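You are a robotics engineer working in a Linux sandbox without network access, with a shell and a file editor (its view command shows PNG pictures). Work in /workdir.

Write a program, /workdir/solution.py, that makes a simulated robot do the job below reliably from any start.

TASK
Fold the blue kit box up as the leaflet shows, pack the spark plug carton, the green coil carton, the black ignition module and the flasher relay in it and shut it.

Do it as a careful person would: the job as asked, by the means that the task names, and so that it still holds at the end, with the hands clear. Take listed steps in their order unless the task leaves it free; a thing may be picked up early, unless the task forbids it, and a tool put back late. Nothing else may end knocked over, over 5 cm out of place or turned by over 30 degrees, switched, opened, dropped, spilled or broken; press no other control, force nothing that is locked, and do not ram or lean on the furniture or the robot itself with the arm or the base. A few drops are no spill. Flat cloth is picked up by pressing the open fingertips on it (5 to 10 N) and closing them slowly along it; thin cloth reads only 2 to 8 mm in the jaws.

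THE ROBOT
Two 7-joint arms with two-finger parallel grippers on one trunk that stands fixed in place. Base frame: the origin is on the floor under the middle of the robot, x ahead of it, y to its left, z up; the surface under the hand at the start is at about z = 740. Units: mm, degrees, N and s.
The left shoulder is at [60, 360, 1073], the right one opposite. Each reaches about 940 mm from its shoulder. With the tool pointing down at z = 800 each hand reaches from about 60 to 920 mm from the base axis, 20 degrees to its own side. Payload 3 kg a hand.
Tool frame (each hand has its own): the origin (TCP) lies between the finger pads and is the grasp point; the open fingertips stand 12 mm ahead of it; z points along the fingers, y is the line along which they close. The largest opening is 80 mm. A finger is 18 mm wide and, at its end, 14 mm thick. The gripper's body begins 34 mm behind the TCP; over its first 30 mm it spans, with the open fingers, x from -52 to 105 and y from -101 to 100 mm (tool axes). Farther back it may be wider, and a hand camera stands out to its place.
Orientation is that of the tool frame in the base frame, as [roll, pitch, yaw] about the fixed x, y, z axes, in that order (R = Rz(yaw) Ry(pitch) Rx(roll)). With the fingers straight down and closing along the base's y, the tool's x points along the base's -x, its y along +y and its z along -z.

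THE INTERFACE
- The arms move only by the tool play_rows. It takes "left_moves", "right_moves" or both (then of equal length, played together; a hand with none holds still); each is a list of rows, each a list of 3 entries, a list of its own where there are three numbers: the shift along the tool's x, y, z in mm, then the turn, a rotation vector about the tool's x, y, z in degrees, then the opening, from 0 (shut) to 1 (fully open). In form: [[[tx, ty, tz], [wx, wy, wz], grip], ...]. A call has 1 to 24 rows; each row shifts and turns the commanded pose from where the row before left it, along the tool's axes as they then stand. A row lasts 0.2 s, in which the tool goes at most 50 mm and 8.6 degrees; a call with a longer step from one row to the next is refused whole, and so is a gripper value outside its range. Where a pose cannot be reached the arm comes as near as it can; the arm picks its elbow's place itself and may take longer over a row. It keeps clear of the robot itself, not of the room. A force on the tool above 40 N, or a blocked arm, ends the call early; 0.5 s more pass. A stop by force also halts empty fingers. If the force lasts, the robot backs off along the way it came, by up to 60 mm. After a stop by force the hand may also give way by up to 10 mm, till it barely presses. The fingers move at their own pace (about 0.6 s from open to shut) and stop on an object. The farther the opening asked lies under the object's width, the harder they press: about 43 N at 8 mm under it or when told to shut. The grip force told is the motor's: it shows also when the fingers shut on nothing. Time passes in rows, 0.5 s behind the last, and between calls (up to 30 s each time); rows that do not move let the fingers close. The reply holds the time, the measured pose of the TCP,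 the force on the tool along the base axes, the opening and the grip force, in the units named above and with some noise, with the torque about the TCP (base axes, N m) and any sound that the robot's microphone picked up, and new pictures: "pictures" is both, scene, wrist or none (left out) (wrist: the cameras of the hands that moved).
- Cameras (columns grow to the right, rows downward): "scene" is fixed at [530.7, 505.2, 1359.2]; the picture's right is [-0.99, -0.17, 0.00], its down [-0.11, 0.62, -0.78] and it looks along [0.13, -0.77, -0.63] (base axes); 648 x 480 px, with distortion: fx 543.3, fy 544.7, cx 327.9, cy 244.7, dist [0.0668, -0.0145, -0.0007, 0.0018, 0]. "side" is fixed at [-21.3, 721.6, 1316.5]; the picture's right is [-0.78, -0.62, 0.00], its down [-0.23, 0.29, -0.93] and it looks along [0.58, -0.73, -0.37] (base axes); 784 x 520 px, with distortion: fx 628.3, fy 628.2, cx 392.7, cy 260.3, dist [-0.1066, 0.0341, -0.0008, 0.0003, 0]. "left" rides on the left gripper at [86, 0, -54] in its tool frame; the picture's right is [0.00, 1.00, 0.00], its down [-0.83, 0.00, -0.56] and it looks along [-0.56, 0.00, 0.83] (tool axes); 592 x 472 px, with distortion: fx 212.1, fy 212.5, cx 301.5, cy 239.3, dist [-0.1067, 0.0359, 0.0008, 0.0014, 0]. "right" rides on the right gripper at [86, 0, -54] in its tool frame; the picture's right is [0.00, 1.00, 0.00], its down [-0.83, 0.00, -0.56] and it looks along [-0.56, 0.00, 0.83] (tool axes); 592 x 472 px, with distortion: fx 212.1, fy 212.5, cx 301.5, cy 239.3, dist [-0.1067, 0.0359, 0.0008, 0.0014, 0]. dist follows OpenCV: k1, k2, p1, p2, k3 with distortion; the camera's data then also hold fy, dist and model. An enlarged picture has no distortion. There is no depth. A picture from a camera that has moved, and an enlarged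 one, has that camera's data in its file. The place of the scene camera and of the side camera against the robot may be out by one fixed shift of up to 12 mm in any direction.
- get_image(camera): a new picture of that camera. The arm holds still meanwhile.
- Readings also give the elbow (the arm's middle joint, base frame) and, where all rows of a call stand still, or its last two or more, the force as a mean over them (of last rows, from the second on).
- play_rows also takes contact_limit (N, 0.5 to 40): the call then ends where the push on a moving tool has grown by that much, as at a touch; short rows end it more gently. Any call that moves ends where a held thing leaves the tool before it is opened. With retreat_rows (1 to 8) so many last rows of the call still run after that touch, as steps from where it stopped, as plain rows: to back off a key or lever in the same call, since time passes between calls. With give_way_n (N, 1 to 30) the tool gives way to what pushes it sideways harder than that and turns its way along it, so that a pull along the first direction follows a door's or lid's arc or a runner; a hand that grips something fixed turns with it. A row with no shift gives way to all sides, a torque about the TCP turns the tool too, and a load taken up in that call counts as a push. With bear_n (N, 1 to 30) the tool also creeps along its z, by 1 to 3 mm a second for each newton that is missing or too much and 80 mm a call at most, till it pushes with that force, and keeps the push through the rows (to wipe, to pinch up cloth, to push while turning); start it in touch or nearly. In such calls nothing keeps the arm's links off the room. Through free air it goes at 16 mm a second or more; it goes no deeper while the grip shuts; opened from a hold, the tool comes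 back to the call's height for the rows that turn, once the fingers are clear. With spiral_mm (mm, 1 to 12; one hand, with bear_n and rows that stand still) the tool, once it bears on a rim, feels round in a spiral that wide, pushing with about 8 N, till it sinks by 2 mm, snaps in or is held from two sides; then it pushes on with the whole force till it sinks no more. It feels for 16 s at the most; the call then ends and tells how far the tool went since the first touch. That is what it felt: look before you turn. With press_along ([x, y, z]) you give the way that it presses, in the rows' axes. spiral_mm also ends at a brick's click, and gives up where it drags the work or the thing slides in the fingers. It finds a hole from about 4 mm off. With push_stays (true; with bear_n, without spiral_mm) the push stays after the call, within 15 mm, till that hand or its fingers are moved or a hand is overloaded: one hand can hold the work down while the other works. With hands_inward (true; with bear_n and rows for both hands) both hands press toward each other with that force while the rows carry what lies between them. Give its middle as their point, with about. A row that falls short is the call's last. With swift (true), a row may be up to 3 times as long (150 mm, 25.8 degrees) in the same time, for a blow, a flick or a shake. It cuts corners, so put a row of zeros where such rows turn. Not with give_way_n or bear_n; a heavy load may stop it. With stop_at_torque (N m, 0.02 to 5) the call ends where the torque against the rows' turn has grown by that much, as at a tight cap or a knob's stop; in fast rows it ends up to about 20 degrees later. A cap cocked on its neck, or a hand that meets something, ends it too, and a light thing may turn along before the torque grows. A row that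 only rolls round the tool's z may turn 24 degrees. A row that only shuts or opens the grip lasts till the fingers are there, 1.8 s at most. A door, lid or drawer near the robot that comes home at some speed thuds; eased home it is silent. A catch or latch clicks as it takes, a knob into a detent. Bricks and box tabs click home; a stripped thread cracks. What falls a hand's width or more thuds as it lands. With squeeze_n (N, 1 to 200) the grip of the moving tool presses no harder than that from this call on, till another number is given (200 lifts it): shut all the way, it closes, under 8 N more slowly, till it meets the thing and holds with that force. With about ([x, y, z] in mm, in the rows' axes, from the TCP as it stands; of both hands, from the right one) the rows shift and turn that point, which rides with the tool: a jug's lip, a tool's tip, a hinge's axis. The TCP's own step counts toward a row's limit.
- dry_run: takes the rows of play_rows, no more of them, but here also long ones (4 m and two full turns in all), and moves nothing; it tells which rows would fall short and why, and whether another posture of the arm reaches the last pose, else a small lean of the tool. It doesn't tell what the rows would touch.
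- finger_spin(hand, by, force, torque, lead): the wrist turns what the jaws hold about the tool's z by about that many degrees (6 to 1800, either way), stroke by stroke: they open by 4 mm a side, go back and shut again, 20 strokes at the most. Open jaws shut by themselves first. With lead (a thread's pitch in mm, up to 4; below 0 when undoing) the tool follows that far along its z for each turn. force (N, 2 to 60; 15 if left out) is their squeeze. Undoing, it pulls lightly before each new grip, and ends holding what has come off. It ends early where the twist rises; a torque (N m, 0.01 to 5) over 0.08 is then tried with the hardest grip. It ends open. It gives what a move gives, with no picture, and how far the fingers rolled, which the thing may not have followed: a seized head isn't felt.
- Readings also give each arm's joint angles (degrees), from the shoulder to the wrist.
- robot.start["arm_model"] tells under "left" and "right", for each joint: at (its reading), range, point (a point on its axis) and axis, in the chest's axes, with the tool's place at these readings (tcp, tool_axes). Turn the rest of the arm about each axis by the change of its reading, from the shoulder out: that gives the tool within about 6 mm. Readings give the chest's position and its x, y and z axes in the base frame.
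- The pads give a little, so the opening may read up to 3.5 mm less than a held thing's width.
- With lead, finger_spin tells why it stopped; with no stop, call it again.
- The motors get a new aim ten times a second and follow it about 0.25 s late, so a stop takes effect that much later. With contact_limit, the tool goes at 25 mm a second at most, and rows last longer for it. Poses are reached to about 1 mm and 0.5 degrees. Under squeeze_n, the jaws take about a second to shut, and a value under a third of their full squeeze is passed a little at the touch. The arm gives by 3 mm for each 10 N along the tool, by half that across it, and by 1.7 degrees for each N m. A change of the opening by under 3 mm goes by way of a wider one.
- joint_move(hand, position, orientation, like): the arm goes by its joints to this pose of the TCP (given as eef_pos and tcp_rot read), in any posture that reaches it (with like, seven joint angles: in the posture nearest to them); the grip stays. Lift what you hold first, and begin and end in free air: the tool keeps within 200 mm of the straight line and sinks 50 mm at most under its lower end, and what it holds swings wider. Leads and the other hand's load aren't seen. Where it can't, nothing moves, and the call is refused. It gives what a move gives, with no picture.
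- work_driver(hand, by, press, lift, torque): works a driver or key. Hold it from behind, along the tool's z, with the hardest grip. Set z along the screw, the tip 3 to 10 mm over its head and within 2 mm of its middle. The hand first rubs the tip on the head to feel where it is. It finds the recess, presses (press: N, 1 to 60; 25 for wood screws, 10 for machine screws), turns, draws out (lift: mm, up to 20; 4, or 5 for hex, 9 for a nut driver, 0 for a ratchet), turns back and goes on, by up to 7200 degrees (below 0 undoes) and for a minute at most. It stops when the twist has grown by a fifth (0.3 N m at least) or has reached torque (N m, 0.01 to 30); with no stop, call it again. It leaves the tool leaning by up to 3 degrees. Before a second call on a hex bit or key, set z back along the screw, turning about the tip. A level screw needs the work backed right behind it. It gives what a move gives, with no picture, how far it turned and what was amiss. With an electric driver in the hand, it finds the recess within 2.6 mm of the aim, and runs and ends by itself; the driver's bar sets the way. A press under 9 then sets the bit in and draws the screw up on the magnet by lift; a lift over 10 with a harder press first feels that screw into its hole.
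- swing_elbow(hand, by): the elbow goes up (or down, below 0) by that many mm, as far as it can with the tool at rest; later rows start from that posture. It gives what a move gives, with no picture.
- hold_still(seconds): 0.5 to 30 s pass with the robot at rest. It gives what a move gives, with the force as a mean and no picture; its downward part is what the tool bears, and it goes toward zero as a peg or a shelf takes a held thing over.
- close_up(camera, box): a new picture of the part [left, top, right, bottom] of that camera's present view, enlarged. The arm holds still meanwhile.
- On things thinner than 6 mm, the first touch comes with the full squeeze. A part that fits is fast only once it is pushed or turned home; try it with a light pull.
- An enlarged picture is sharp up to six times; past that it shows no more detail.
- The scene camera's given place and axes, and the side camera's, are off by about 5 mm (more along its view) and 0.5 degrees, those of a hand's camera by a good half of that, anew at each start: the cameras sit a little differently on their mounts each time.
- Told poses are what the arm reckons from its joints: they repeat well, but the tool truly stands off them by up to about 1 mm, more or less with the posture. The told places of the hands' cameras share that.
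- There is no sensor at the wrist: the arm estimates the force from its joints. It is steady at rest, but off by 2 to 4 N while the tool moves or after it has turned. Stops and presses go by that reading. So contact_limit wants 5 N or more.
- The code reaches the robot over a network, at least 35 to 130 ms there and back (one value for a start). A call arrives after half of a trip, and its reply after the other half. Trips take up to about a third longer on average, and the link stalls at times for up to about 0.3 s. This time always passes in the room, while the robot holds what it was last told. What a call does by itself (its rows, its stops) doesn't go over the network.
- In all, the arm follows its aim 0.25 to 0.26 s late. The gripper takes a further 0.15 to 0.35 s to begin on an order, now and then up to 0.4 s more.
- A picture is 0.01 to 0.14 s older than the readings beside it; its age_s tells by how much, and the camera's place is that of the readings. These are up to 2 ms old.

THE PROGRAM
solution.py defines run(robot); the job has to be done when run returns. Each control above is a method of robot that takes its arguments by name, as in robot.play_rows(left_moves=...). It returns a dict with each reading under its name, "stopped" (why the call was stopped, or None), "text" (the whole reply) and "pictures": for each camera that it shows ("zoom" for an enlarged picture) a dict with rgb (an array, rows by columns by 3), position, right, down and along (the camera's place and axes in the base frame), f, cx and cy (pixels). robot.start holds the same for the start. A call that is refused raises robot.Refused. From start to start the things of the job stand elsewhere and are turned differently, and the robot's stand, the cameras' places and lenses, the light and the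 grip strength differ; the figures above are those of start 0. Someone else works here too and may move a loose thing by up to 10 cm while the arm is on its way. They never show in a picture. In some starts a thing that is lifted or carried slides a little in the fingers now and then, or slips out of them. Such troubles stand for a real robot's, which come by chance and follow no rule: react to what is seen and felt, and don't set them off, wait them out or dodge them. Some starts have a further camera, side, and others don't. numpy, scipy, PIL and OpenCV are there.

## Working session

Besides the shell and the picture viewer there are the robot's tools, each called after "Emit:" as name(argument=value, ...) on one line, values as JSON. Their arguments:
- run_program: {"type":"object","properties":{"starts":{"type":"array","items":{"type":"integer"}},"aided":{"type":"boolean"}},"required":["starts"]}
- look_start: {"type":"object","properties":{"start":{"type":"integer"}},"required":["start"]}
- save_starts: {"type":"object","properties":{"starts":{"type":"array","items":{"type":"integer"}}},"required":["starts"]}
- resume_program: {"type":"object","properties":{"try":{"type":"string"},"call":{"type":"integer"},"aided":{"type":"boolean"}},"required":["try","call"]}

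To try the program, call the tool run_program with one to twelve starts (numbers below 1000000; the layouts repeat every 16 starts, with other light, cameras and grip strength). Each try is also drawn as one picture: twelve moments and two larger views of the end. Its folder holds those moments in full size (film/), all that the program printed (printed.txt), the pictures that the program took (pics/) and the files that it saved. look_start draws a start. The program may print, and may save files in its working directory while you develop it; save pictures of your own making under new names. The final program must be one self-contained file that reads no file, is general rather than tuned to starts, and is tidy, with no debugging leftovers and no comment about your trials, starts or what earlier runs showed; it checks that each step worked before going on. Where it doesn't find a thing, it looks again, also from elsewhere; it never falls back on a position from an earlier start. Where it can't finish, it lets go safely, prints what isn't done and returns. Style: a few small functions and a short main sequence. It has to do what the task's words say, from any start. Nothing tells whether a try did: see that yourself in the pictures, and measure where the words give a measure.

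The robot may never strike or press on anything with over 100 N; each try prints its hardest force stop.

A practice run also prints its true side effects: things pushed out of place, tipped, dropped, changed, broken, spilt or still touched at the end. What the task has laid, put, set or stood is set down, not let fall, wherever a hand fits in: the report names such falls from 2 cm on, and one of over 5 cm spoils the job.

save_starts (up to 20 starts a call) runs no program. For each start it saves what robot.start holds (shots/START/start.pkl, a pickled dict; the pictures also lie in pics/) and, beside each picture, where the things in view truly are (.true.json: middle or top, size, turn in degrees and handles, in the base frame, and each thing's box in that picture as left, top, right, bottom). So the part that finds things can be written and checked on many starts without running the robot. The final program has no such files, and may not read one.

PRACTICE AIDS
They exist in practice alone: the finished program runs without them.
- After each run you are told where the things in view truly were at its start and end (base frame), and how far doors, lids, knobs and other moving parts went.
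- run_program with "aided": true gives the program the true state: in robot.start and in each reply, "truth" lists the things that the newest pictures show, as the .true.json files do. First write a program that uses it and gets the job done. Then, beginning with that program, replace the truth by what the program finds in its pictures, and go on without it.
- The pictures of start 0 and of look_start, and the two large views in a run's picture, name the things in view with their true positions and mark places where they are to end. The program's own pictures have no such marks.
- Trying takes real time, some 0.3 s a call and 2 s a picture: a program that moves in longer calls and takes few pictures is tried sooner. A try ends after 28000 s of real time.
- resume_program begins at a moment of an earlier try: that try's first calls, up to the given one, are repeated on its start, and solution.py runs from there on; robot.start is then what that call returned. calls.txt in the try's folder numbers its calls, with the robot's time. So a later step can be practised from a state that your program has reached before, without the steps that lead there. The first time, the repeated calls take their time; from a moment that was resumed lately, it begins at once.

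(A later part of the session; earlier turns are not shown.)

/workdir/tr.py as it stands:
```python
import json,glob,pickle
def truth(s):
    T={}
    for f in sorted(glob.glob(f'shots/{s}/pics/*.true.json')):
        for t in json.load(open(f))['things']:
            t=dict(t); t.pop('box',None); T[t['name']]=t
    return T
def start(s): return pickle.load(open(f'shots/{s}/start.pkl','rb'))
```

View /workdir/pics/m_scene0.png

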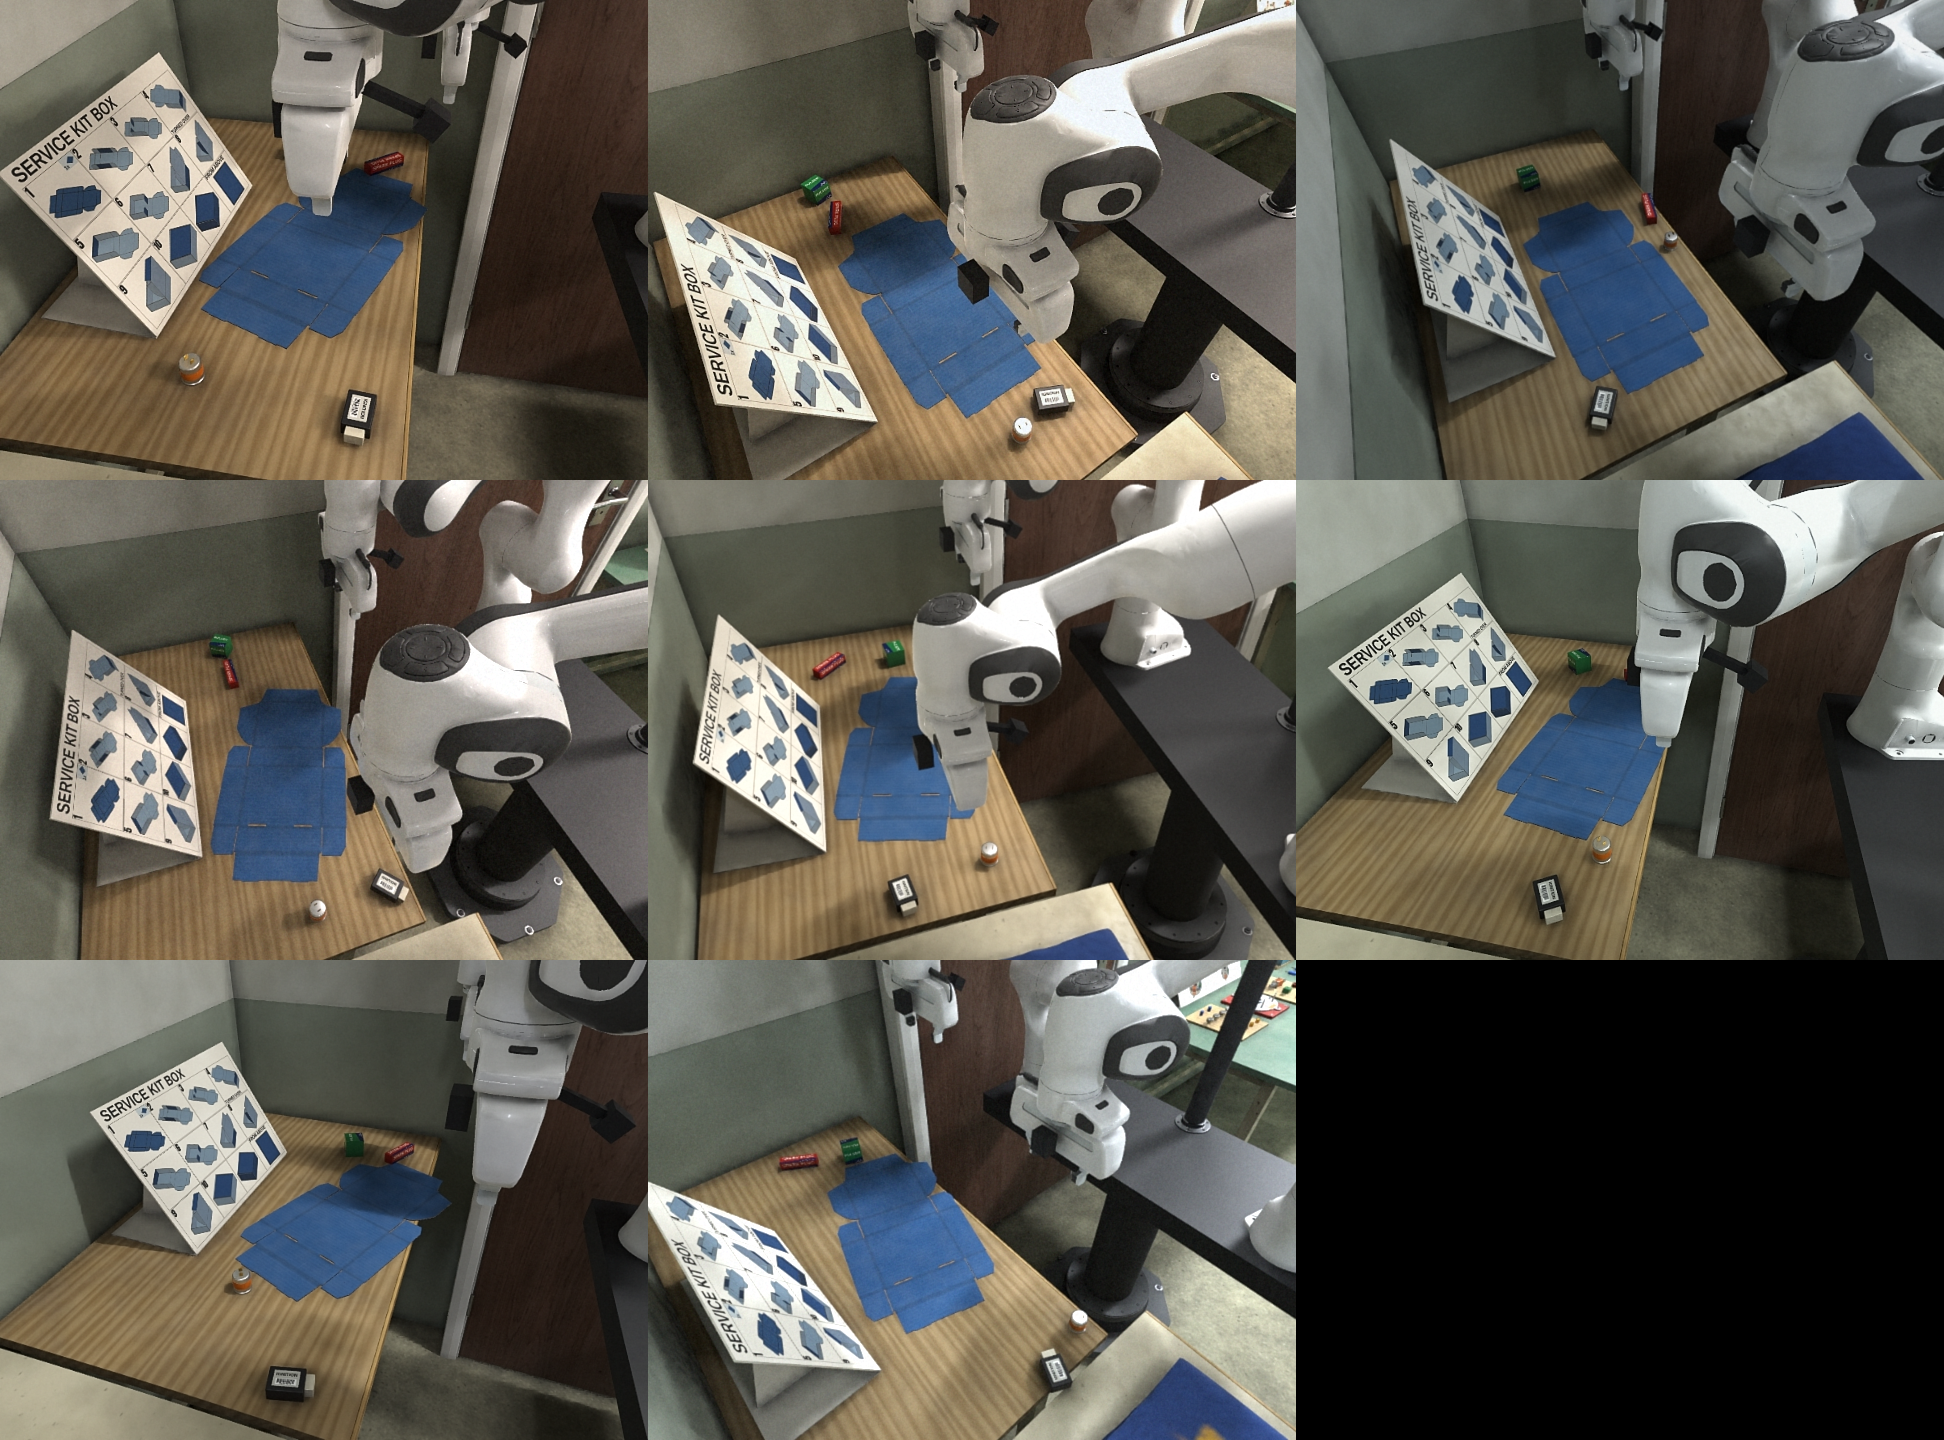

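View /workdir/pics/m_scene1.png

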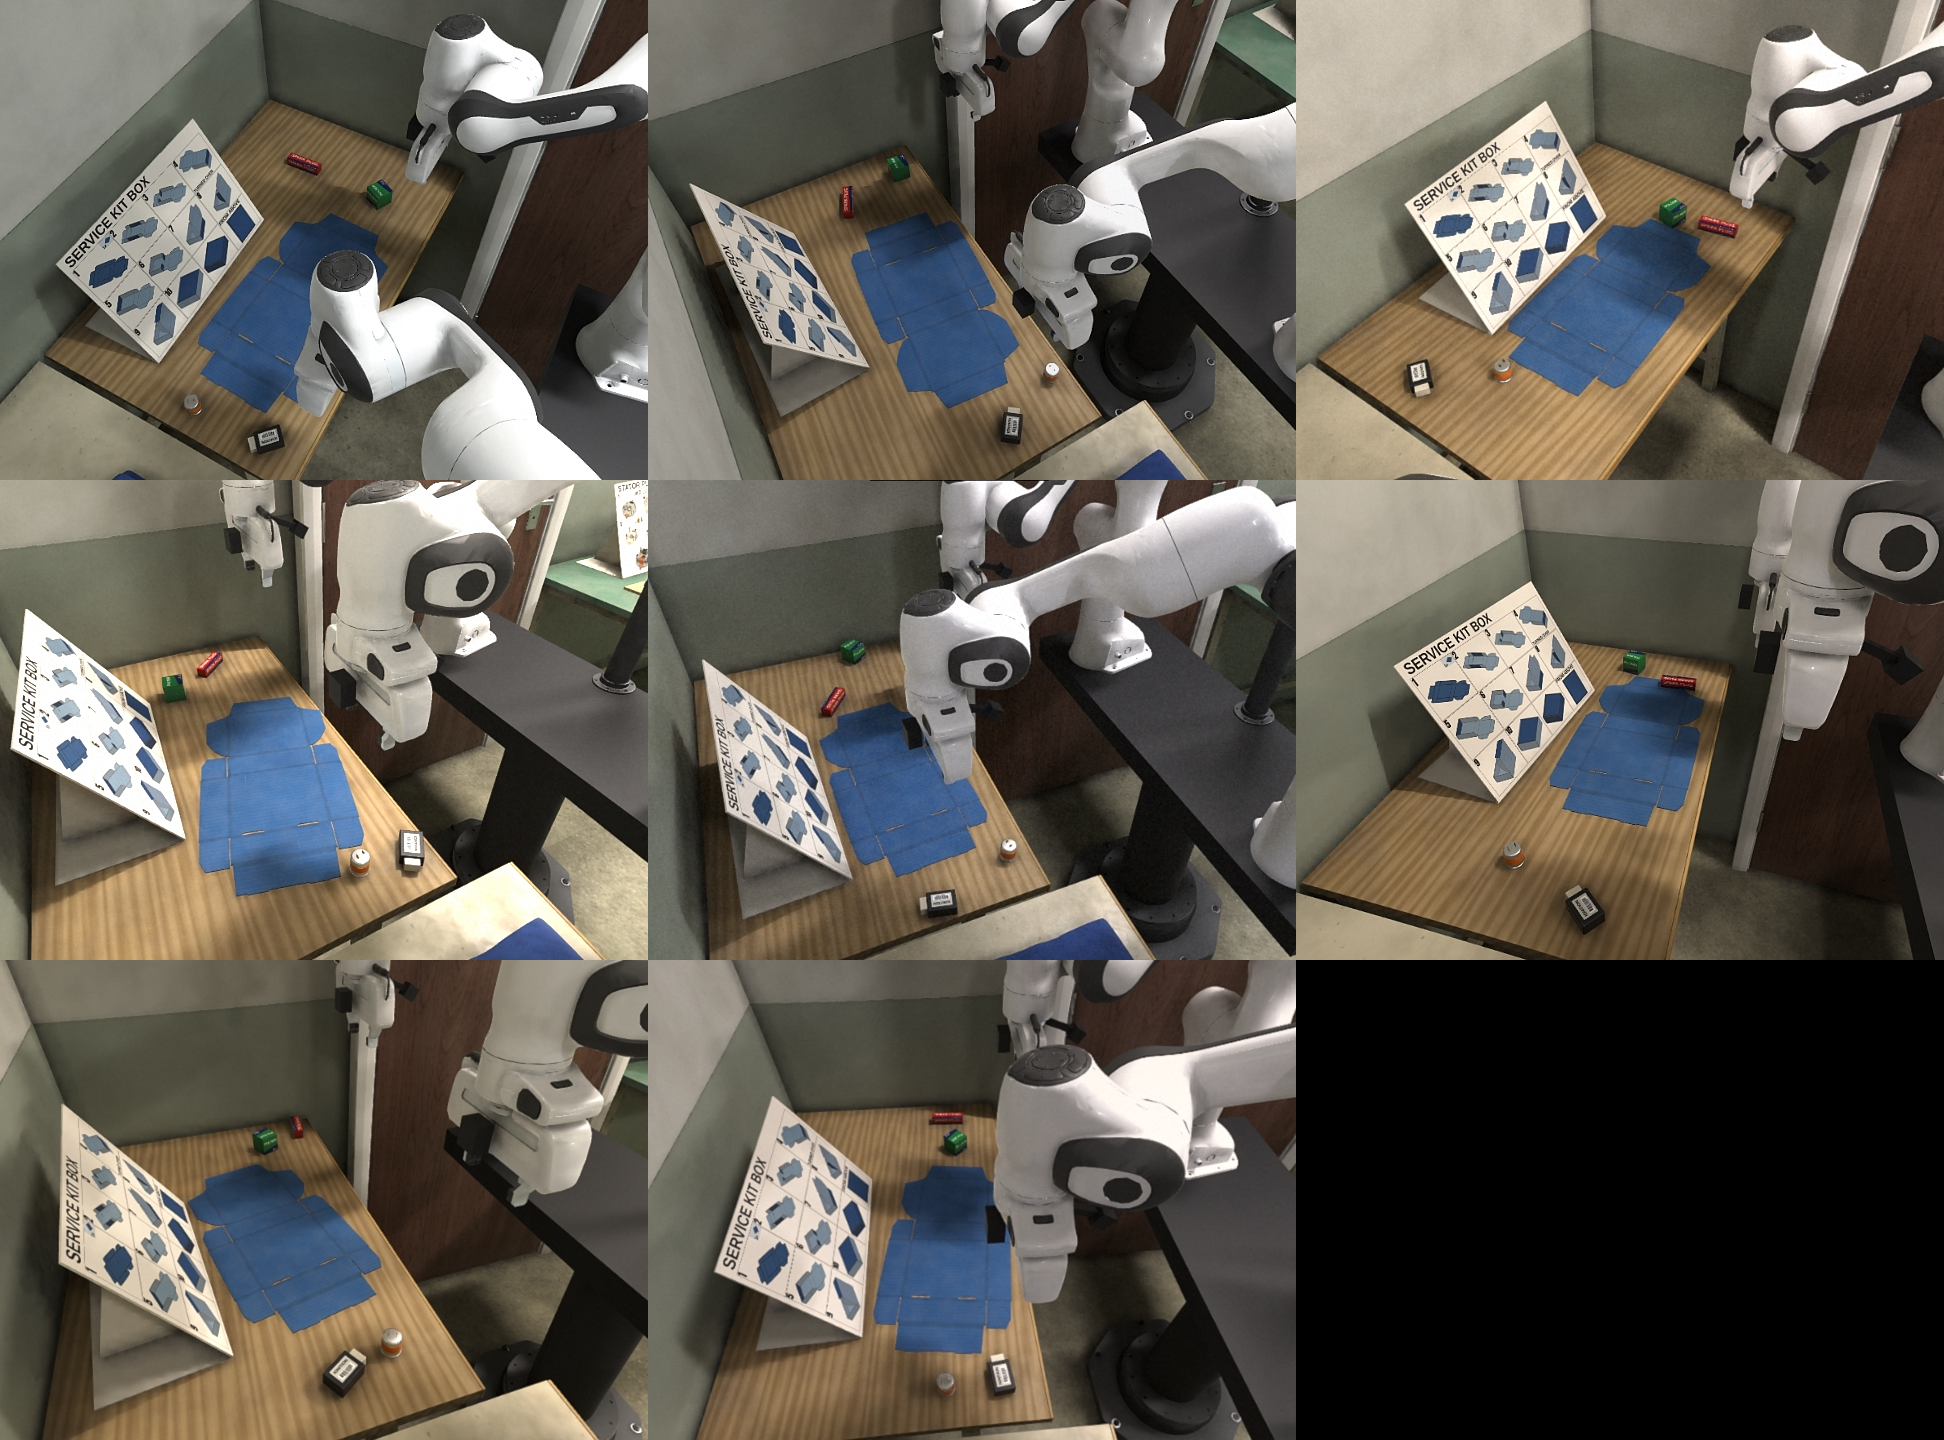

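```bash
cd /workdir; python3 -c "
from tr import *
import numpy as np
for s in (1,9,10):
    T=truth(s)
    b=T['blue kit box']; c=np.array(b['centre']); a=np.radians(b['yaw'])
    R=np.array([[np.cos(a),-np.sin(a),0],[np.sin(a),np.cos(a),0],[0,0,1]])
    print('---',s,b)
    for n,t in T.items():
        if 'moves' in t:
            print('%-32s'%n,'c',np.round(R.T@(np.array(t['centre'])-c)),'piv',np.round(R.T@(np.array(t['pivot'])-c)),'ax',np.round(R.T@np.array(t['axis']),1),'h',[np.round(R.T@(np.array(h)-c)) for h in t.get('handles',[])],t['shut_open'])
"
```

```text
--- 1 {'name': 'blue kit box', 'centre': [649.0, -156.0, 741.0], 'size': [172.0, 149.0, 2.0], 'yaw': -179.0, 'tilt': 0, 'foot_top_z': [740.0, 742.0]}
blue kit box inner wall          c [   0. -157.    0.] piv [   1. -131.    0.] ax [-1. -0.  0.] h [array([  -0., -175.,    0.])] [90.0, 0.0]
blue kit box wall top            c [   1. -129.    0.] piv [   1. -127.    0.] ax [-1. -0.  0.] h [] [90.0, 0.0]
blue kit box front wall          c [   0. -101.    0.] piv [  1. -75.   0.] ax [-1. -0.  0.] h [] [90.0, 0.0]
blue kit box left front ear      c [-112. -101.    0.] piv [-112.  -72.    0.] ax [-1. -0.  0.] h [array([-101., -124.,    0.])] [90.0, 0.0]
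blue kit box right front ear     c [ 112. -102.    0.] piv [113. -72.   0.] ax [-1. -0.  0.] h [array([ 108., -124.,    0.])] [90.0, 0.0]
blue kit box right lid wing      c [104. 201.   0.] piv [ 83. 198.   0.] ax [ 0. -1.  0.] h [array([120., 214.,   0.])] [90.0, 0.0]
blue kit box left side           c [-112.   -0.    0.] piv [-86.  -0.   0.] ax [-0.  1.  0.] h [] [90.0, 0.0]
blue kit box right side          c [113.   0.   0.] piv [86. -1.  0.] ax [ 0. -1.  0.] h [] [90.0, 0.0]
blue kit box lid flap            c [  1. 290.   0.] piv [  1. 268.   0.] ax [1. 0. 0.] h [array([  0., 305.,   0.])] [90.0, 0.0]
blue kit box right back ear      c [112. 100.   0.] piv [113.  72.   0.] ax [1. 0. 0.] h [array([108., 121.,   0.])] [90.0, 0.0]
--- 9 {'name': 'blue kit box', 'centre': [667.0, -218.0, 741.0], 'size': [172.0, 149.0, 2.0], 'yaw': -6.0, 'tilt': 0, 'foot_top_z': [740.0, 742.0]}
blue kit box lid flap            c [ -2. 290.   0.] piv [ -2. 268.   0.] ax [1. 0. 0.] h [array([ -2., 305.,   0.])] [90.0, 0.0]
blue kit box left lid wing       c [-104.  200.    0.] piv [-84. 197.   0.] ax [-0.  1.  0.] h [array([-121.,  213.,    0.])] [90.0, 0.0]
blue kit box lid                 c [ -2. 197.   0.] piv [ -1. 127.   0.] ax [1. 0. 0.] h [] [90.0, 0.0]
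blue kit box left front ear      c [-111. -102.    0.] piv [-112.  -73.    0.] ax [-1. -0.  0.] h [array([-100., -125.,    0.])] [90.0, 0.0]
blue kit box left back ear       c [-112.   99.    0.] piv [-113.   71.    0.] ax [1. 0. 0.] h [array([-102.,  120.,    0.])] [90.0, 0.0]
blue kit box inner wall          c [   1. -158.    0.] piv [   1. -132.    0.] ax [-1. -0.  0.] h [array([   1., -175.,    0.])] [90.0, 0.0]
blue kit box wall top            c [   1. -130.    0.] piv [   1. -127.    0.] ax [-1. -0.  0.] h [] [90.0, 0.0]
blue kit box right lid wing      c [101. 202.   0.] piv [ 81. 199.   0.] ax [ 0. -1.  0.] h [array([118., 215.,   0.])] [90.0, 0.0]
blue kit box back wall           c [ -1. 100.   0.] piv [-1. 74.  0.] ax [1. 0. 0.] h [] [90.0, 0.0]
blue kit box left side           c [-113.   -1.    0.] piv [-86.  -1.   0.] ax [-0.  1.  0.] h [] [90.0, 0.0]
--- 10 {'name': 'blue kit box', 'centre': [715.0, -181.0, 741.0], 'size': [172.0, 149.0, 2.0], 'yaw': -179.0, 'tilt': 0, 'foot_top_z': [740.0, 742.0]}
blue kit box right lid wing      c [103. 201.   0.] piv [ 82. 199.   0.] ax [ 0. -1.  0.] h [array([120., 214.,   0.])] [90.0, 0.0]
blue kit box right back ear      c [112. 100.   0.] piv [112.  72.   0.] ax [1. 0. 0.] h [array([107., 121.,   0.])] [90.0, 0.0]
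blue kit box lid                 c [ -1. 198.   0.] piv [  0. 127.   0.] ax [1. 0. 0.] h [] [90.0, 0.0]
blue kit box right side          c [112.   0.   0.] piv [86.  0.  0.] ax [ 0. -1.  0.] h [] [90.0, 0.0]
blue kit box lid flap            c [  0. 291.   0.] piv [ -0. 269.   0.] ax [1. 0. 0.] h [array([ -1., 306.,   0.])] [90.0, 0.0]
blue kit box back wall           c [ -0. 101.   0.] piv [ 0. 75.  0.] ax [1. 0. 0.] h [] [90.0, 0.0]
blue kit box left lid wing       c [-103.  201.    0.] piv [-83. 198.   0.] ax [-0.  1.  0.] h [array([-119.,  214.,    0.])] [90.0, 0.0]
blue kit box right front ear     c [ 112. -101.    0.] piv [113. -72.   0.] ax [-1. -0.  0.] h [array([ 108., -124.,    0.])] [90.0, 0.0]
```

```bash
cd /workdir; cat > solution.py <<'E'
import numpy as np
def run(robot):
    print([a for a in dir(robot) if not a.startswith('_')])
    for box in ([0,50,260,340],[10,130,140,230],[100,70,230,170],[50,180,180,280],[130,120,260,220],[100,220,230,330],[150,150,260,270]):
        r=robot.close_up(camera='scene',box=box)
        print(r['text'], r['pictures']['zoom']['rgb'].shape)
    for box in ([190,150,400,300],[195,160,300,240],[280,150,385,230],[220,220,325,300],[295,210,400,290]):
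        r=robot.close_up(camera='side',box=box)
    for box in ([190,240,370,370],[280,160,440,280],[195,260,275,320],[280,280,360,350]):
        r=robot.close_up(camera='scene',box=box)
E
```

```text
(no output)
```

Emit:
run_program(starts=[0], aided=true)

```text
start 0: the program ran to its end; ended at 1 s after 16 calls; force stops 0; side effects: none; picture: runs/002_start0/film.png
truly, at the start (base frame, mm): blue kit box middle [702.0, -192.0, 741.0], turned 160.0 degrees; spark plug carton middle [597.0, -518.0, 753.0], turned 42.0 degrees; blue kit box inside top [702.0, -193.0, 742.0], turned 160.0 degrees; green coil carton middle [797.0, -541.0, 762.0], turned -87.0 degrees; black ignition module middle [570.0, 108.0, 751.0], turned 87.0 degrees; flasher relay middle [805.0, 75.0, 760.0], turned -27.0 degrees; blue kit box right lid wing middle [536.0, -346.0, 741.0], turned to 0.0 degrees (shut 90.0, open 0.0); blue kit box lid flap middle [602.0, -465.0, 741.0], turned to -0.0 degrees (shut 90.0, open 0.0); blue kit box lid middle [634.0, -378.0, 741.0], turned to -0.0 degrees (shut 90.0, open 0.0); blue kit box right back ear middle [563.0, -248.0, 741.0], turned to 0.0 degrees (shut 90.0, open 0.0); blue kit box back wall middle [667.0, -287.0, 741.0], turned to -0.0 degrees (shut 90.0, open 0.0); blue kit box left lid wing middle [729.0, -416.0, 741.0], turned to 0.0 degrees (shut 90.0, open 0.0); blue kit box right front ear middle [632.0, -58.0, 741.0], turned to -0.0 degrees (shut 90.0, open 0.0); blue kit box right side middle [597.0, -154.0, 741.0], turned to -0.0 degrees (shut 90.0, open 0.0); blue kit box inner wall middle [756.0, -45.0, 741.0], turned to -0.0 degrees (shut 90.0, open 0.0); blue kit box wall top middle [746.0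, -71.0, 741.0], turned to -0.0 degrees (shut 90.0, open 0.0)
truly, at the end (base frame, mm): blue kit box middle [702.0, -192.0, 741.0], turned 160.0 degrees; spark plug carton middle [597.0, -518.0, 753.0], turned 42.0 degrees; blue kit box inside top [702.0, -193.0, 742.0], turned 160.0 degrees; green coil carton middle [797.0, -541.0, 762.0], turned -87.0 degrees; black ignition module middle [570.0, 108.0, 751.0], turned 87.0 degrees; flasher relay middle [805.0, 75.0, 760.0], turned -27.0 degrees; blue kit box right lid wing middle [536.0, -346.0, 741.0], turned to 0.0 degrees (shut 90.0, open 0.0); blue kit box lid flap middle [602.0, -465.0, 741.0], turned to -0.0 degrees (shut 90.0, open 0.0); blue kit box lid middle [634.0, -378.0, 741.0], turned to -0.0 degrees (shut 90.0, open 0.0); blue kit box right back ear middle [563.0, -248.0, 741.0], turned to 0.0 degrees (shut 90.0, open 0.0); blue kit box back wall middle [667.0, -287.0, 741.0], turned to -0.0 degrees (shut 90.0, open 0.0); blue kit box left lid wing middle [729.0, -416.0, 741.0], turned to 0.0 degrees (shut 90.0, open 0.0); blue kit box right front ear middle [632.0, -58.0, 741.0], turned to -0.0 degrees (shut 90.0, open 0.0); blue kit box right side middle [597.0, -154.0, 741.0], turned to -0.0 degrees (shut 90.0, open 0.0); blue kit box inner wall middle [756.0, -45.0, 741.0], turned to -0.0 degrees (shut 90.0, open 0.0); blue kit box wall top middle [746.0, -71.0, 741.0], turned to -0.0 degrees (shut 90.0, open 0.0)
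truly, parts that move: blue kit box right lid wing turns from 90 (shut) to 0 (open) degrees: 0 at the start, 0 to 0 on the way, 0 at the end; blue kit box lid flap turns from 90 (shut) to 0 (open) degrees: -0 at the start, -0 to -0 on the way, -0 at the end; blue kit box lid turns from 90 (shut) to 0 (open) degrees: -0 at the start, -0 to -0 on the way, -0 at the end; blue kit box right back ear turns from 90 (shut) to 0 (open) degrees: 0 at the start, 0 to 0 on the way, 0 at the end; blue kit box back wall turns from 90 (shut) to 0 (open) degrees: -0 at the start, -0 to -0 on the way, -0 at the end; blue kit box left lid wing turns from 90 (shut) to 0 (open) degrees: 0 at the start, 0 to 0 on the way, 0 at the end; blue kit box right front ear turns from 90 (shut) to 0 (open) degrees: -0 at the start, -0 to -0 on the way, -0 at the end; blue kit box right side turns from 90 (shut) to 0 (open) degrees: -0 at the start, -0 to -0 on the way, -0 at the end
['Refused', 'start']
1.68 times; it has an f, cx and cy of its own (481, 648, 3)
4.86 times; it has an f, cx and cy of its own (481, 648, 3)
4.85 times; it has an f, cx and cy of its own (481, 648, 3)
4.85 times; it has an f, cx and cy of its own (481, 648, 3)
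4.84 times; it has an f, cx and cy of its own (481, 648, 3)
4.40 times; it has an f, cx and cy of its own (481, 648, 3)
4.03 times; it has an f, cx and cy of its own (481, 648, 3)
```

```bash
cd /workdir; ls runs/002_start0 runs/002_start0/pics; cat > mont.py <<'E'
import sys
from PIL import Image
def mont(files,out,cols=3,scale=1.0):
    ims=[Image.open(f).convert('RGB') for f in files]
    w=max(i.width for i in ims); h=max(i.height for i in ims)
    W=Image.new('RGB',(w*min(cols,len(ims)),h*((len(ims)+cols-1)//cols)))
    for k,i in enumerate(ims): W.paste(i,(w*(k%cols),h*(k//cols)))
    if scale!=1: W=W.resize((int(W.width*scale),int(W.height*scale)),Image.LANCZOS)
    W.save(out)
if __name__=='__main__':
    mont(sys.argv[4:],sys.argv[1],int(sys.argv[2]),float(sys.argv[3]))
E
python3 mont.py pics/a.png 3 1 $(ls runs/002_start0/pics/*zoom*.png | sed -n 2,7p)
```

```text
runs/002_start0:
calls.txt
film
film.png
pics
printed.txt
solution.py

runs/002_start0/pics:
000_left.json
000_left.png
000_right.json
000_right.png
000_scene.json
000_scene.png
000_side.json
000_side.png
001_zoom.json
001_zoom.png
002_zoom.json
002_zoom.png
003_zoom.json
003_zoom.png
004_zoom.json
004_zoom.png
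005_zoom.json
005_zoom.png
006_zoom.json
006_zoom.png
007_zoom.json
007_zoom.png
008_zoom.json
008_zoom.png
009_zoom.json
009_zoom.png
010_zoom.json
010_zoom.png
011_zoom.json
011_zoom.png
012_zoom.json
012_zoom.png
013_zoom.json
013_zoom.png
014_zoom.json
014_zoom.png
015_zoom.json
015_zoom.png
016_zoom.json
016_zoom.png
```

View /workdir/pics/a.png

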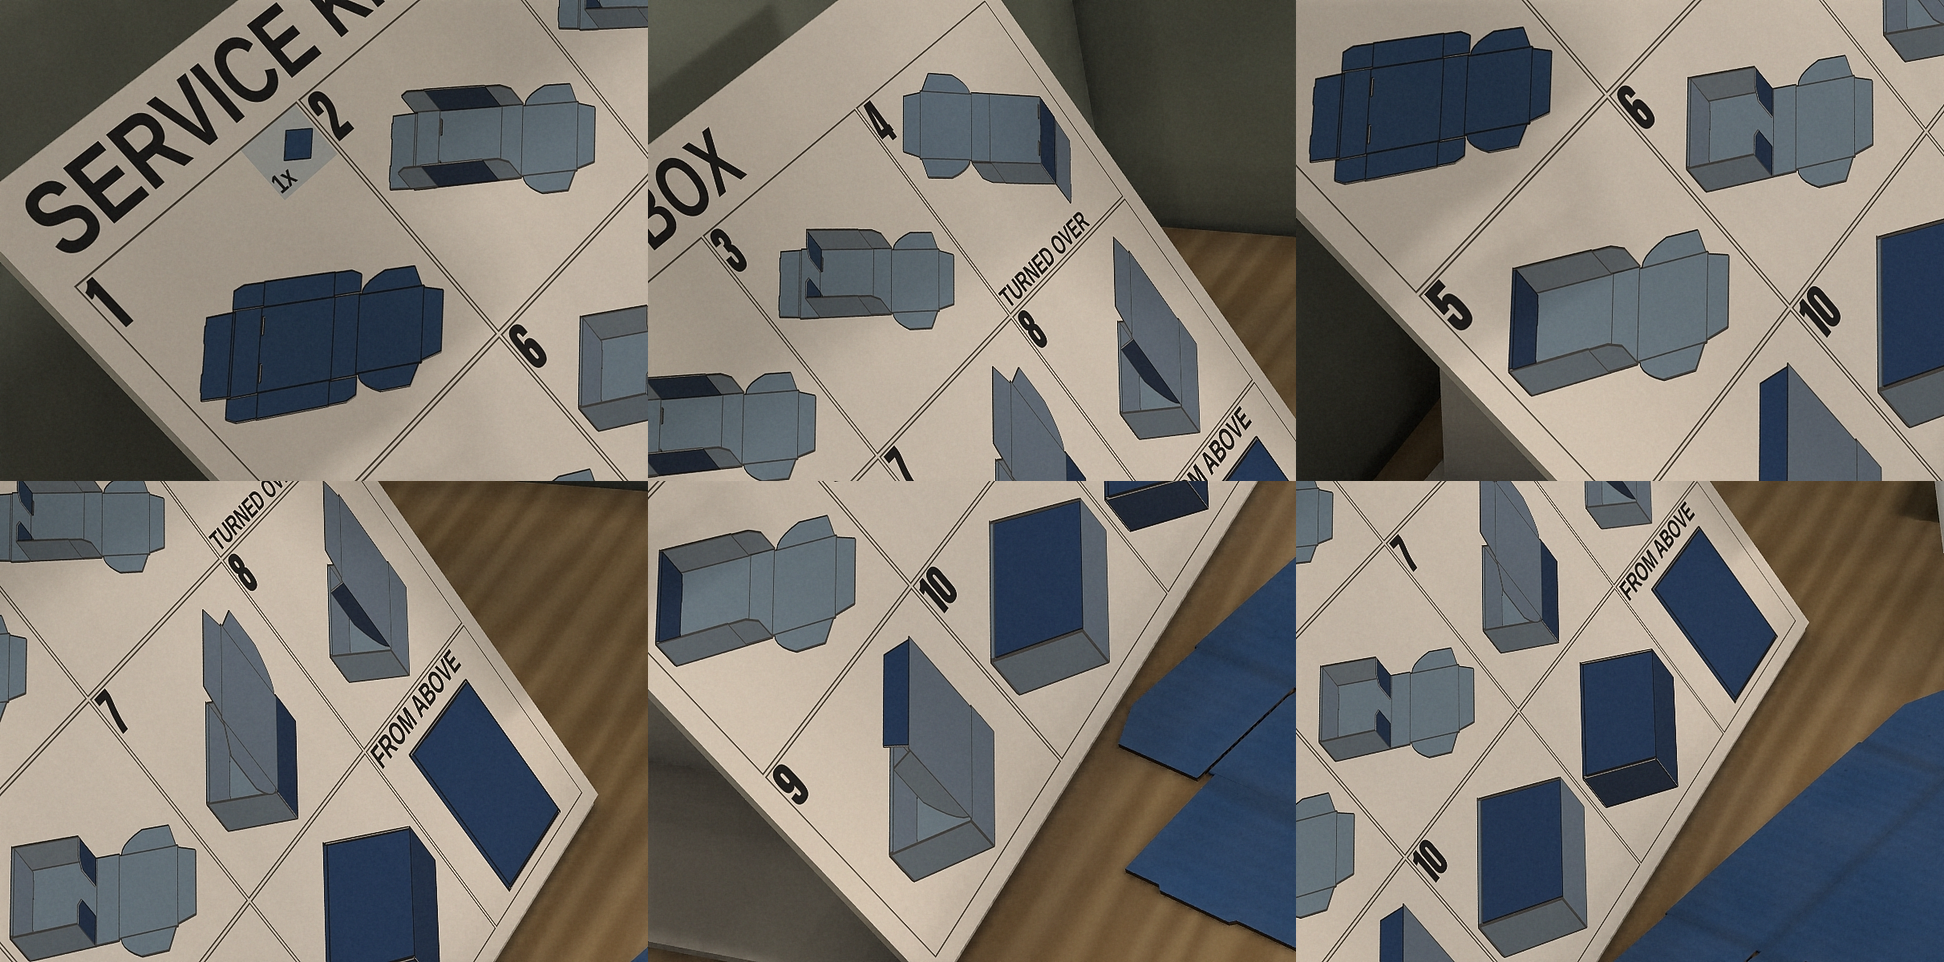

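```bash
cd /workdir; cat > devlib.py <<'E'
import numpy as np, pickle
from scipy.spatial.transform import Rotation as Rot, Slerp
np.set_printoptions(precision=1,suppress=True,linewidth=200)
def rv(axis,deg):
    a=np.array(axis,float); return Rot.from_rotvec(a/np.linalg.norm(a)*np.radians(deg)).as_matrix()
X,Y,Z=np.eye(3)
def tool(cam,z=(0,0,-1)):
    z=np.array(z,float); z/=np.linalg.norm(z); x=np.array(cam,float); x=x-z*(x@z); x/=np.linalg.norm(x)
    return np.c_[x,np.cross(z,x),z]
class Bot:
    def __init__(s,robot):
        s.r=robot; s.last=robot.start; s.p={}; s.R={}; s.g={}; s.T={}
        for h in ('left','right'):
            s.sync(h); s.g[h]=min(1,max(0,s.last[h+'_width']/80))
            if s.g[h]<.04: s.g[h]=0
        s.note(robot.start)
    def note(s,r):
        tr=r.get('truth')
        if tr:
            if isinstance(tr,dict): tr=tr.get('things',tr)
            s.fresh=set()
            for t in tr:
                n=t['name'].replace('blue kit box ',''); s.T[n]=t; s.fresh.add(n)
    def sync(s,h):
        s.p[h]=np.array(s.last[h+'_eef_pos'],float); s.R[h]=Rot.from_euler('xyz',s.last[h+'_tcp_rot'],degrees=True).as_matrix()
    def pos(s,h): return np.array(s.last[h+'_eef_pos'])
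    def F(s,h): return np.array(s.last[h+'_ft_force'])
    def rows(s,h,way,step,turn):
        p,R,g=s.p[h],s.R[h],s.g[h]; out=[]
        for w in way:
            q=p if w[0] is None else np.array(w[0],float); Q=w[1] if len(w)>1 and w[1] is not None else R; g=w[2] if len(w)>2 and w[2] is not None else g
            st=w[3] if len(w)>3 else step
            d=Rot.from_matrix(R.T@Q).as_rotvec(); n=max(1,int(np.ceil(max(np.linalg.norm(q-p)/st,np.degrees(np.linalg.norm(d))/turn)-1e-6)))
            for k in range(1,n+1): out.append((p+(q-p)*k/n,R@Rot.from_rotvec(d*k/n).as_matrix(),g))
            p,R=q,Q
        return out
    def go(s,left=None,right=None,step=40,turn=8,**kw):
        P={h:s.rows(h,w,step,turn) for h,w in (('left',left),('right',right)) if w}
        n=max(len(v) for v in P.values())
        for v in P.values(): v+= [v[-1]]*(n-len(v))
        for i in range(0,n,24):
            a={}
            for h,v in P.items():
                a[h+'_moves']=m=[]
                for p,R,g in v[i:i+24]:
                    m.append([(s.R[h].T@(p-s.p[h])).tolist(),Rot.from_matrix(s.R[h].T@R).as_rotvec(degrees=True).tolist(),float(g)])
                    s.p[h],s.R[h],s.g[h]=p,R,g
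            s.last=s.r.play_rows(**a,**kw); s.note(s.last)
            if s.last['stopped']:
                print('   STOP',list(P),s.last['stopped'])
                for h in P: s.sync(h)
                return s.last['stopped']
            extra=[l for l in s.last['text'].split('\n') if not l.startswith(('t:','left_','right_','chest'))]
            if extra: print('   TXT',extra)
    def mv(s,h,*way,**kw): return s.go(**{h:list(way)},**kw)
    def st(s,tag=''):
        print('%-10s t=%.1f'%(tag,s.last['t']),*['| %s %s d%s F%s w%.1f'%(h[0],s.pos(h),s.pos(h)-s.p[h],s.F(h),s.last[h+'_width']) for h in ('left','right')])
    def look(s,tag='',cams=('scene',)):
        fr=set()
        for c in cams:
            s.note(s.r.get_image(camera=c)); fr|=s.fresh
        b=s.T['blue kit box']
        print('  >',tag,'box',b['centre'],b['yaw'],b.get('tilt'),'' if 'blue kit box' in fr else '(old)',' '.join('%s=%g'%(''.join(w[0] for w in n.split()).upper() if n!='lid' else 'LID',t['now']) for n,t in sorted(s.T.items()) if 'now' in t and n in fr and abs(t['now'])>0))
    def frame(s):
        b=s.T['blue kit box']; s.c=np.array([b['centre'][0],b['centre'][1],740.]); s.B=rv(Z,b['yaw'])
    def P(s,x,y,z): return s.c+s.B@np.array([x,y,z],float)
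E
cat > exp.py <<'E'
def run(robot):
    b=Bot(robot); b.frame(); print(type(robot.start['truth']))
    D=tool(-X)
    b.mv('left',([500,350,1050],D))
    R=rv(Y,34)@D
    b.mv('right',(np.array([650,-220,1100])-R@np.array([86,0,-54]),R),(None,),(None,))
    b.st('over'); print(b.last['text']); print(b.last.keys())
    r=robot.get_image(camera='right'); print(r.keys()); print(r['text'])
    pics=[r['pictures']['right']]
    for box in ([140,130,460,350],[140,150,260,246],[140,234,260,330],[240,150,360,246],[240,234,360,330],[340,150,460,246],[340,234,460,330]):
        pics.append(robot.close_up(camera='right',box=box)['pictures']['zoom'])
    pickle.dump(pics,open('top.pkl','wb'))
    # look at left fingers with the right camera
    R=tool(Z,Y); R=rv(X,34)@R
    b.mv('right',(np.array([600,-250,1000])-R@np.array([86,0,-54]),R))
    pics=[]
    for Q,g in ((tool(-X),1),(tool(Y),1),(tool(Y),0)):
        b.mv('left',([600,100,1000],Q,g),*[(None,)]*6); b.st()
        for box in ([212,140,392,283],[270,205,333,255]):
            pics.append(robot.close_up(camera='right',box=box)['pictures']['zoom']); pics[-1]['tcp']=b.pos('left')
    pickle.dump(pics,open('fing.pkl','wb'))
E
cat devlib.py exp.py > solution.py
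```

```text
(no output)
```

Emit:
run_program(starts=[1], aided=true)

```text
start 1: the program ran to its end; ended at 21 s after 20 calls; force stops 0; side effects: none; picture: runs/003_start1/film.png
truly, at the start (base frame, mm): blue kit box middle [649.0, -156.0, 741.0], turned -179.0 degrees; spark plug carton middle [729.0, -533.0, 752.0], turned 65.0 degrees; blue kit box inside top [649.0, -157.0, 742.0], turned -179.0 degrees; green coil carton middle [733.0, -635.0, 762.0], turned -160.0 degrees; black ignition module middle [587.0, 85.0, 751.0], turned 155.0 degrees; flasher relay middle [665.0, 97.0, 760.0], turned -6.0 degrees; blue kit box inner wall middle [646.0, 1.0, 741.0], turned to -0.0 degrees (shut 90.0, open 0.0); blue kit box wall top middle [646.0, -27.0, 741.0], turned to -0.0 degrees (shut 90.0, open 0.0); blue kit box front wall middle [647.0, -55.0, 741.0], turned to -0.0 degrees (shut 90.0, open 0.0); blue kit box left front ear middle [759.0, -53.0, 741.0], turned to -0.0 degrees (shut 90.0, open 0.0); blue kit box right front ear middle [535.0, -56.0, 741.0], turned to -0.0 degrees (shut 90.0, open 0.0); blue kit box right lid wing middle [549.0, -359.0, 741.0], turned to 0.0 degrees (shut 90.0, open 0.0); blue kit box left side middle [761.0, -154.0, 741.0], turned to -0.0 degrees (shut 90.0, open 0.0); blue kit box right side middle [536.0, -158.0, 741.0], turned to -0.0 degrees (shut 90.0, open 0.0); blue kit box lid flap middle [653.0, -446.0, 741.0], turned to 0.0 degrees (shut 90.0, open 0.0); blue kit box right back ear middle [539.0, -258.0, 741.0], turned to 0.0 degrees (shut 90.0, open 0.0)
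truly, at the end (base frame, mm): blue kit box middle [649.0, -156.0, 741.0], turned -179.0 degrees; spark plug carton middle [729.0, -533.0, 752.0], turned 65.0 degrees; blue kit box inside top [649.0, -157.0, 742.0], turned -179.0 degrees; green coil carton middle [733.0, -635.0, 762.0], turned -160.0 degrees; black ignition module middle [587.0, 85.0, 751.0], turned 155.0 degrees; flasher relay middle [665.0, 97.0, 760.0], turned -6.0 degrees; blue kit box right side middle [536.0, -158.0, 741.0], turned to -0.0 degrees (shut 90.0, open 0.0); blue kit box front wall middle [647.0, -55.0, 741.0], turned to -0.0 degrees (shut 90.0, open 0.0); blue kit box back wall middle [650.0, -257.0, 741.0], turned to -0.0 degrees (shut 90.0, open 0.0); blue kit box right back ear middle [539.0, -258.0, 741.0], turned to 0.0 degrees (shut 90.0, open 0.0); blue kit box right front ear middle [535.0, -56.0, 741.0], turned to -0.0 degrees (shut 90.0, open 0.0); blue kit box wall top middle [646.0, -27.0, 741.0], turned to -0.0 degrees (shut 90.0, open 0.0); blue kit box left side middle [761.0, -154.0, 741.0], turned to -0.0 degrees (shut 90.0, open 0.0); blue kit box inner wall middle [646.0, 1.0, 741.0], turned to -0.0 degrees (shut 90.0, open 0.0); blue kit box left back ear middle [762.0, -254.0, 741.0], turned to 0.0 degrees (shut 90.0, open 0.0); blue kit box left front ear middle [759.0, -53.0, 741.0], turned to -0.0 degrees (shut 90.0, open 0.0)
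truly, parts that move: blue kit box inner wall turns from 90 (shut) to 0 (open) degrees: -0 at the start, -0 to -0 on the way, -0 at the end; blue kit box wall top turns from 90 (shut) to 0 (open) degrees: -0 at the start, -0 to -0 on the way, -0 at the end; blue kit box front wall turns from 90 (shut) to 0 (open) degrees: -0 at the start, -0 to -0 on the way, -0 at the end; blue kit box left front ear turns from 90 (shut) to 0 (open) degrees: -0 at the start, -0 to -0 on the way, -0 at the end; blue kit box right front ear turns from 90 (shut) to 0 (open) degrees: -0 at the start, -0 to -0 on the way, -0 at the end; blue kit box right lid wing turns from 90 (shut) to 0 (open) degrees: 0 at the start, 0 to 0 on the way, 0 at the end; blue kit box left side turns from 90 (shut) to 0 (open) degrees: -0 at the start, -0 to -0 on the way, -0 at the end; blue kit box right side turns from 90 (shut) to 0 (open) degrees: -0 at the start, -0 to -0 on the way, -0 at the end
<class 'list'>
   TXT ["left joints allow a turn about the tool's z of: [250.0, -120.0]"]
   TXT ["right joints allow a turn about the tool's z of: [110.0, -240.0]"]
over       t=5.3 | l [ 500.2  349.3 1049.8] d[ 0.2 -0.7 -0.2] F[-0.1 -0.1  0.4] w79.9 | r [ 690.8 -219.5 1006.9] d[-0.3  0.5 -0.2] F[-1.9 -2.3 -0.8] w79.9
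t: 5.3
left_eef_pos: [500.2, 349.3, 1049.8]
left_tcp_rot: [-180.0, 0.1, 180.0]
left_ft_force: [-0.1, -0.1, 0.4]
left_mean force: [-0.16, -0.18, 0.38]
left_moment: [0.09, -0.08, -0.22]
left_width: 79.9
left_finger_force: 0.1
left_joint angles: [12.8, -17.4, -11.0, 140.4, -3.9, 56.6, 4.5]
left_elbow: [47.0, 378.9, 1398.9]
right_eef_pos: [690.8, -219.5, 1006.9]
right_tcp_rot: [179.7, -33.9, -179.9]
right_ft_force: [-1.9, -2.3, -0.8]
right_mean force: [-2.02, -1.65, 0.63]
right_moment: [0.41, -0.09, 0.04]
right_width: 79.9
right_finger_force: 0.2
right_joint angles: [4.9, 49.4, 10.4, 51.8, 0.1, 112.3, 14.1]
right_elbow: [350.0, -320.1, 1217.1]
right joints allow a turn about the tool's z of: [110.0, -240.0]
chest position: [0.2, 0.0, 1072.9]
chest axes: [[1.0, 0.0001, 0.0], [-0.0001, 1.0, 0.0], [0.0, 0.0, 1.0]]
dict_keys(['stopped', 'text', 't', 'left_eef_pos', 'left_tcp_rot', 'left_ft_force', 'left_mean force', 'left_moment', 'left_width', 'left_finger_force', 'left_joint angles', 'left_elbow', 'right_eef_pos', 'right_tcp_rot', 'right_ft_force', 'right_mean force', 'right_moment', 'right_width', 'right_finger_force', 'right_joint angles', 'right_elbow', "right joints allow a turn about the tool's z of", 'chest position', 'chest axes', 'truth', 'pictures'])
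dict_keys(['stopped', 'text', 'taken', 'truth', 'pictures'])
taken
   TXT ["right joints allow a turn about the tool's z of: [90.0, -230.0]", 'the right forearm leant on something, up to 4 N']
   TXT ["left joints allow a turn about the tool's z of: [240.0, -90.0]"]
           t=13.5 | l [ 599.9   99.7 1000.3] d[-0.1 -0.3  0.3] F[-0.6  0.4 -0.4] w79.9 | r [ 599.8 -156.6  958.8] d[-0.2  0.5 -0.1] F[-1.6 -0.9  0.5] w79.9
   TXT ["left joints allow a turn about the tool's z of: [150.0, -180.0]"]
           t=18.0 | l [ 599.8   99.6 1000.7] d[-0.2 -0.4  0.7] F[-2.3  0.4  1.7] w79.9 | r [ 599.8 -156.8  958.8] d[-0.2  0.3 -0.1] F[-2.5 -1.7  0.1] w79.9
   TXT ["left joints allow a turn about the tool's z of: [150.0, -180.0]"]
           t=20.9 | l [ 599.8   99.6 1000.6] d[-0.2 -0.4  0.6] F[-2.3  0.4  1.6] w0.0 | r [ 599.8 -156.8  958.8] d[-0.2  0.3 -0.1] F[-2.8 -1.4 -0.6] w79.9
```

```bash
cd /workdir; cat > cam.py <<'E'
import numpy as np, cv2
def project(pic,P):
    d=np.asarray(P,float)-pic['position']; z=d@np.asarray(pic['along']); x=d@np.asarray(pic['right'])/z; y=d@np.asarray(pic['down'])/z
    k=pic.get('dist')
    if k is not None:
        r=x*x+y*y; s=1+k[0]*r+k[1]*r*r+k[4]*r**3
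        x,y=x*s+2*k[2]*x*y+k[3]*(r+2*x*x),y*s+k[2]*(r+2*y*y)+2*k[3]*x*y
    return np.stack([pic['cx']+pic['f']*x,pic['cy']+pic.get('fy',pic['f'])*y],-1)
def ortho(pic,o,u,v,ur,vr,res):
    U,V=np.meshgrid(np.arange(*ur,res),np.arange(*vr,res))
    q=project(pic,np.asarray(o)+U[...,None]*np.asarray(u)+V[...,None]*np.asarray(v)).astype(np.float32)
    return cv2.remap(pic['rgb'],q[...,0],q[...,1],cv2.INTER_LINEAR)
def grid(im,ur,vr,res,d):
    im=np.ascontiguousarray(im); o=im.copy()
    for u in range(int(np.ceil(ur[0]/d))*d,ur[1],d):
        x=int(round((u-ur[0])/res)); cv2.line(o,(x,0),(x,im.shape[0]),(255,255,255),1)
    for v in range(int(np.ceil(vr[0]/d))*d,vr[1],d):
        y=int(round((v-vr[0])/res)); cv2.line(o,(0,y),(im.shape[1],y),(255,255,255),1)
    o=cv2.addWeighted(o,.3,im,.7,0)
    for u in range(int(np.ceil(ur[0]/d))*d,ur[1],d): cv2.putText(o,str(u),(int((u-ur[0])/res)-10,12),0,.4,(255,255,0),1)
    for v in range(int(np.ceil(vr[0]/d))*d,vr[1],d): cv2.putText(o,str(v),(0,int((v-vr[0])/res)+4),0,.4,(255,255,0),1)
    return o
E
python3 -c "
from cam import *
import pickle
from PIL import Image
P=pickle.load(open('runs/003_start1/top.pkl','rb'))
a=np.radians(-179.1); ex=np.array([np.cos(a),np.sin(a),0]); ey=np.array([-np.sin(a),np.cos(a),0])
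ur,vr,res=(-200,330),(-160,175),1/3
im=ortho(P[1],[649,-156,741.5],ey,ex,ur,vr,res)
for p in P[2:]:
    j=ortho(p,[649,-156,741.5],ey,ex,ur,vr,res); m=cv2.erode((j.sum(2)>0).astype(np.uint8),np.ones((5,5)))>0; im[m]=j[m]
Image.fromarray(grid(np.clip(im*1.4,0,255).astype(np.uint8),ur,vr,res,20)).save('pics/a.png')
P=pickle.load(open('runs/003_start1/fing.pkl','rb'))
ims=[]
for k,p in enumerate(P):
    ur,vr,res,d=((-110,110),(-130,30),1/2.8,20) if k%2==0 else ((-55,55),(-55,25),1/5.6,10)
    ims.append(grid(ortho(P[k//2*2],p['tcp'],[1,0,0],[0,0,-1],ur,vr,res),ur,vr,res,d)[:448,:616])
Image.fromarray(np.vstack([np.hstack(ims[0::2]),np.hstack(ims[1::2])])).save('pics/b.png')
"
```

```text
(no output)
```

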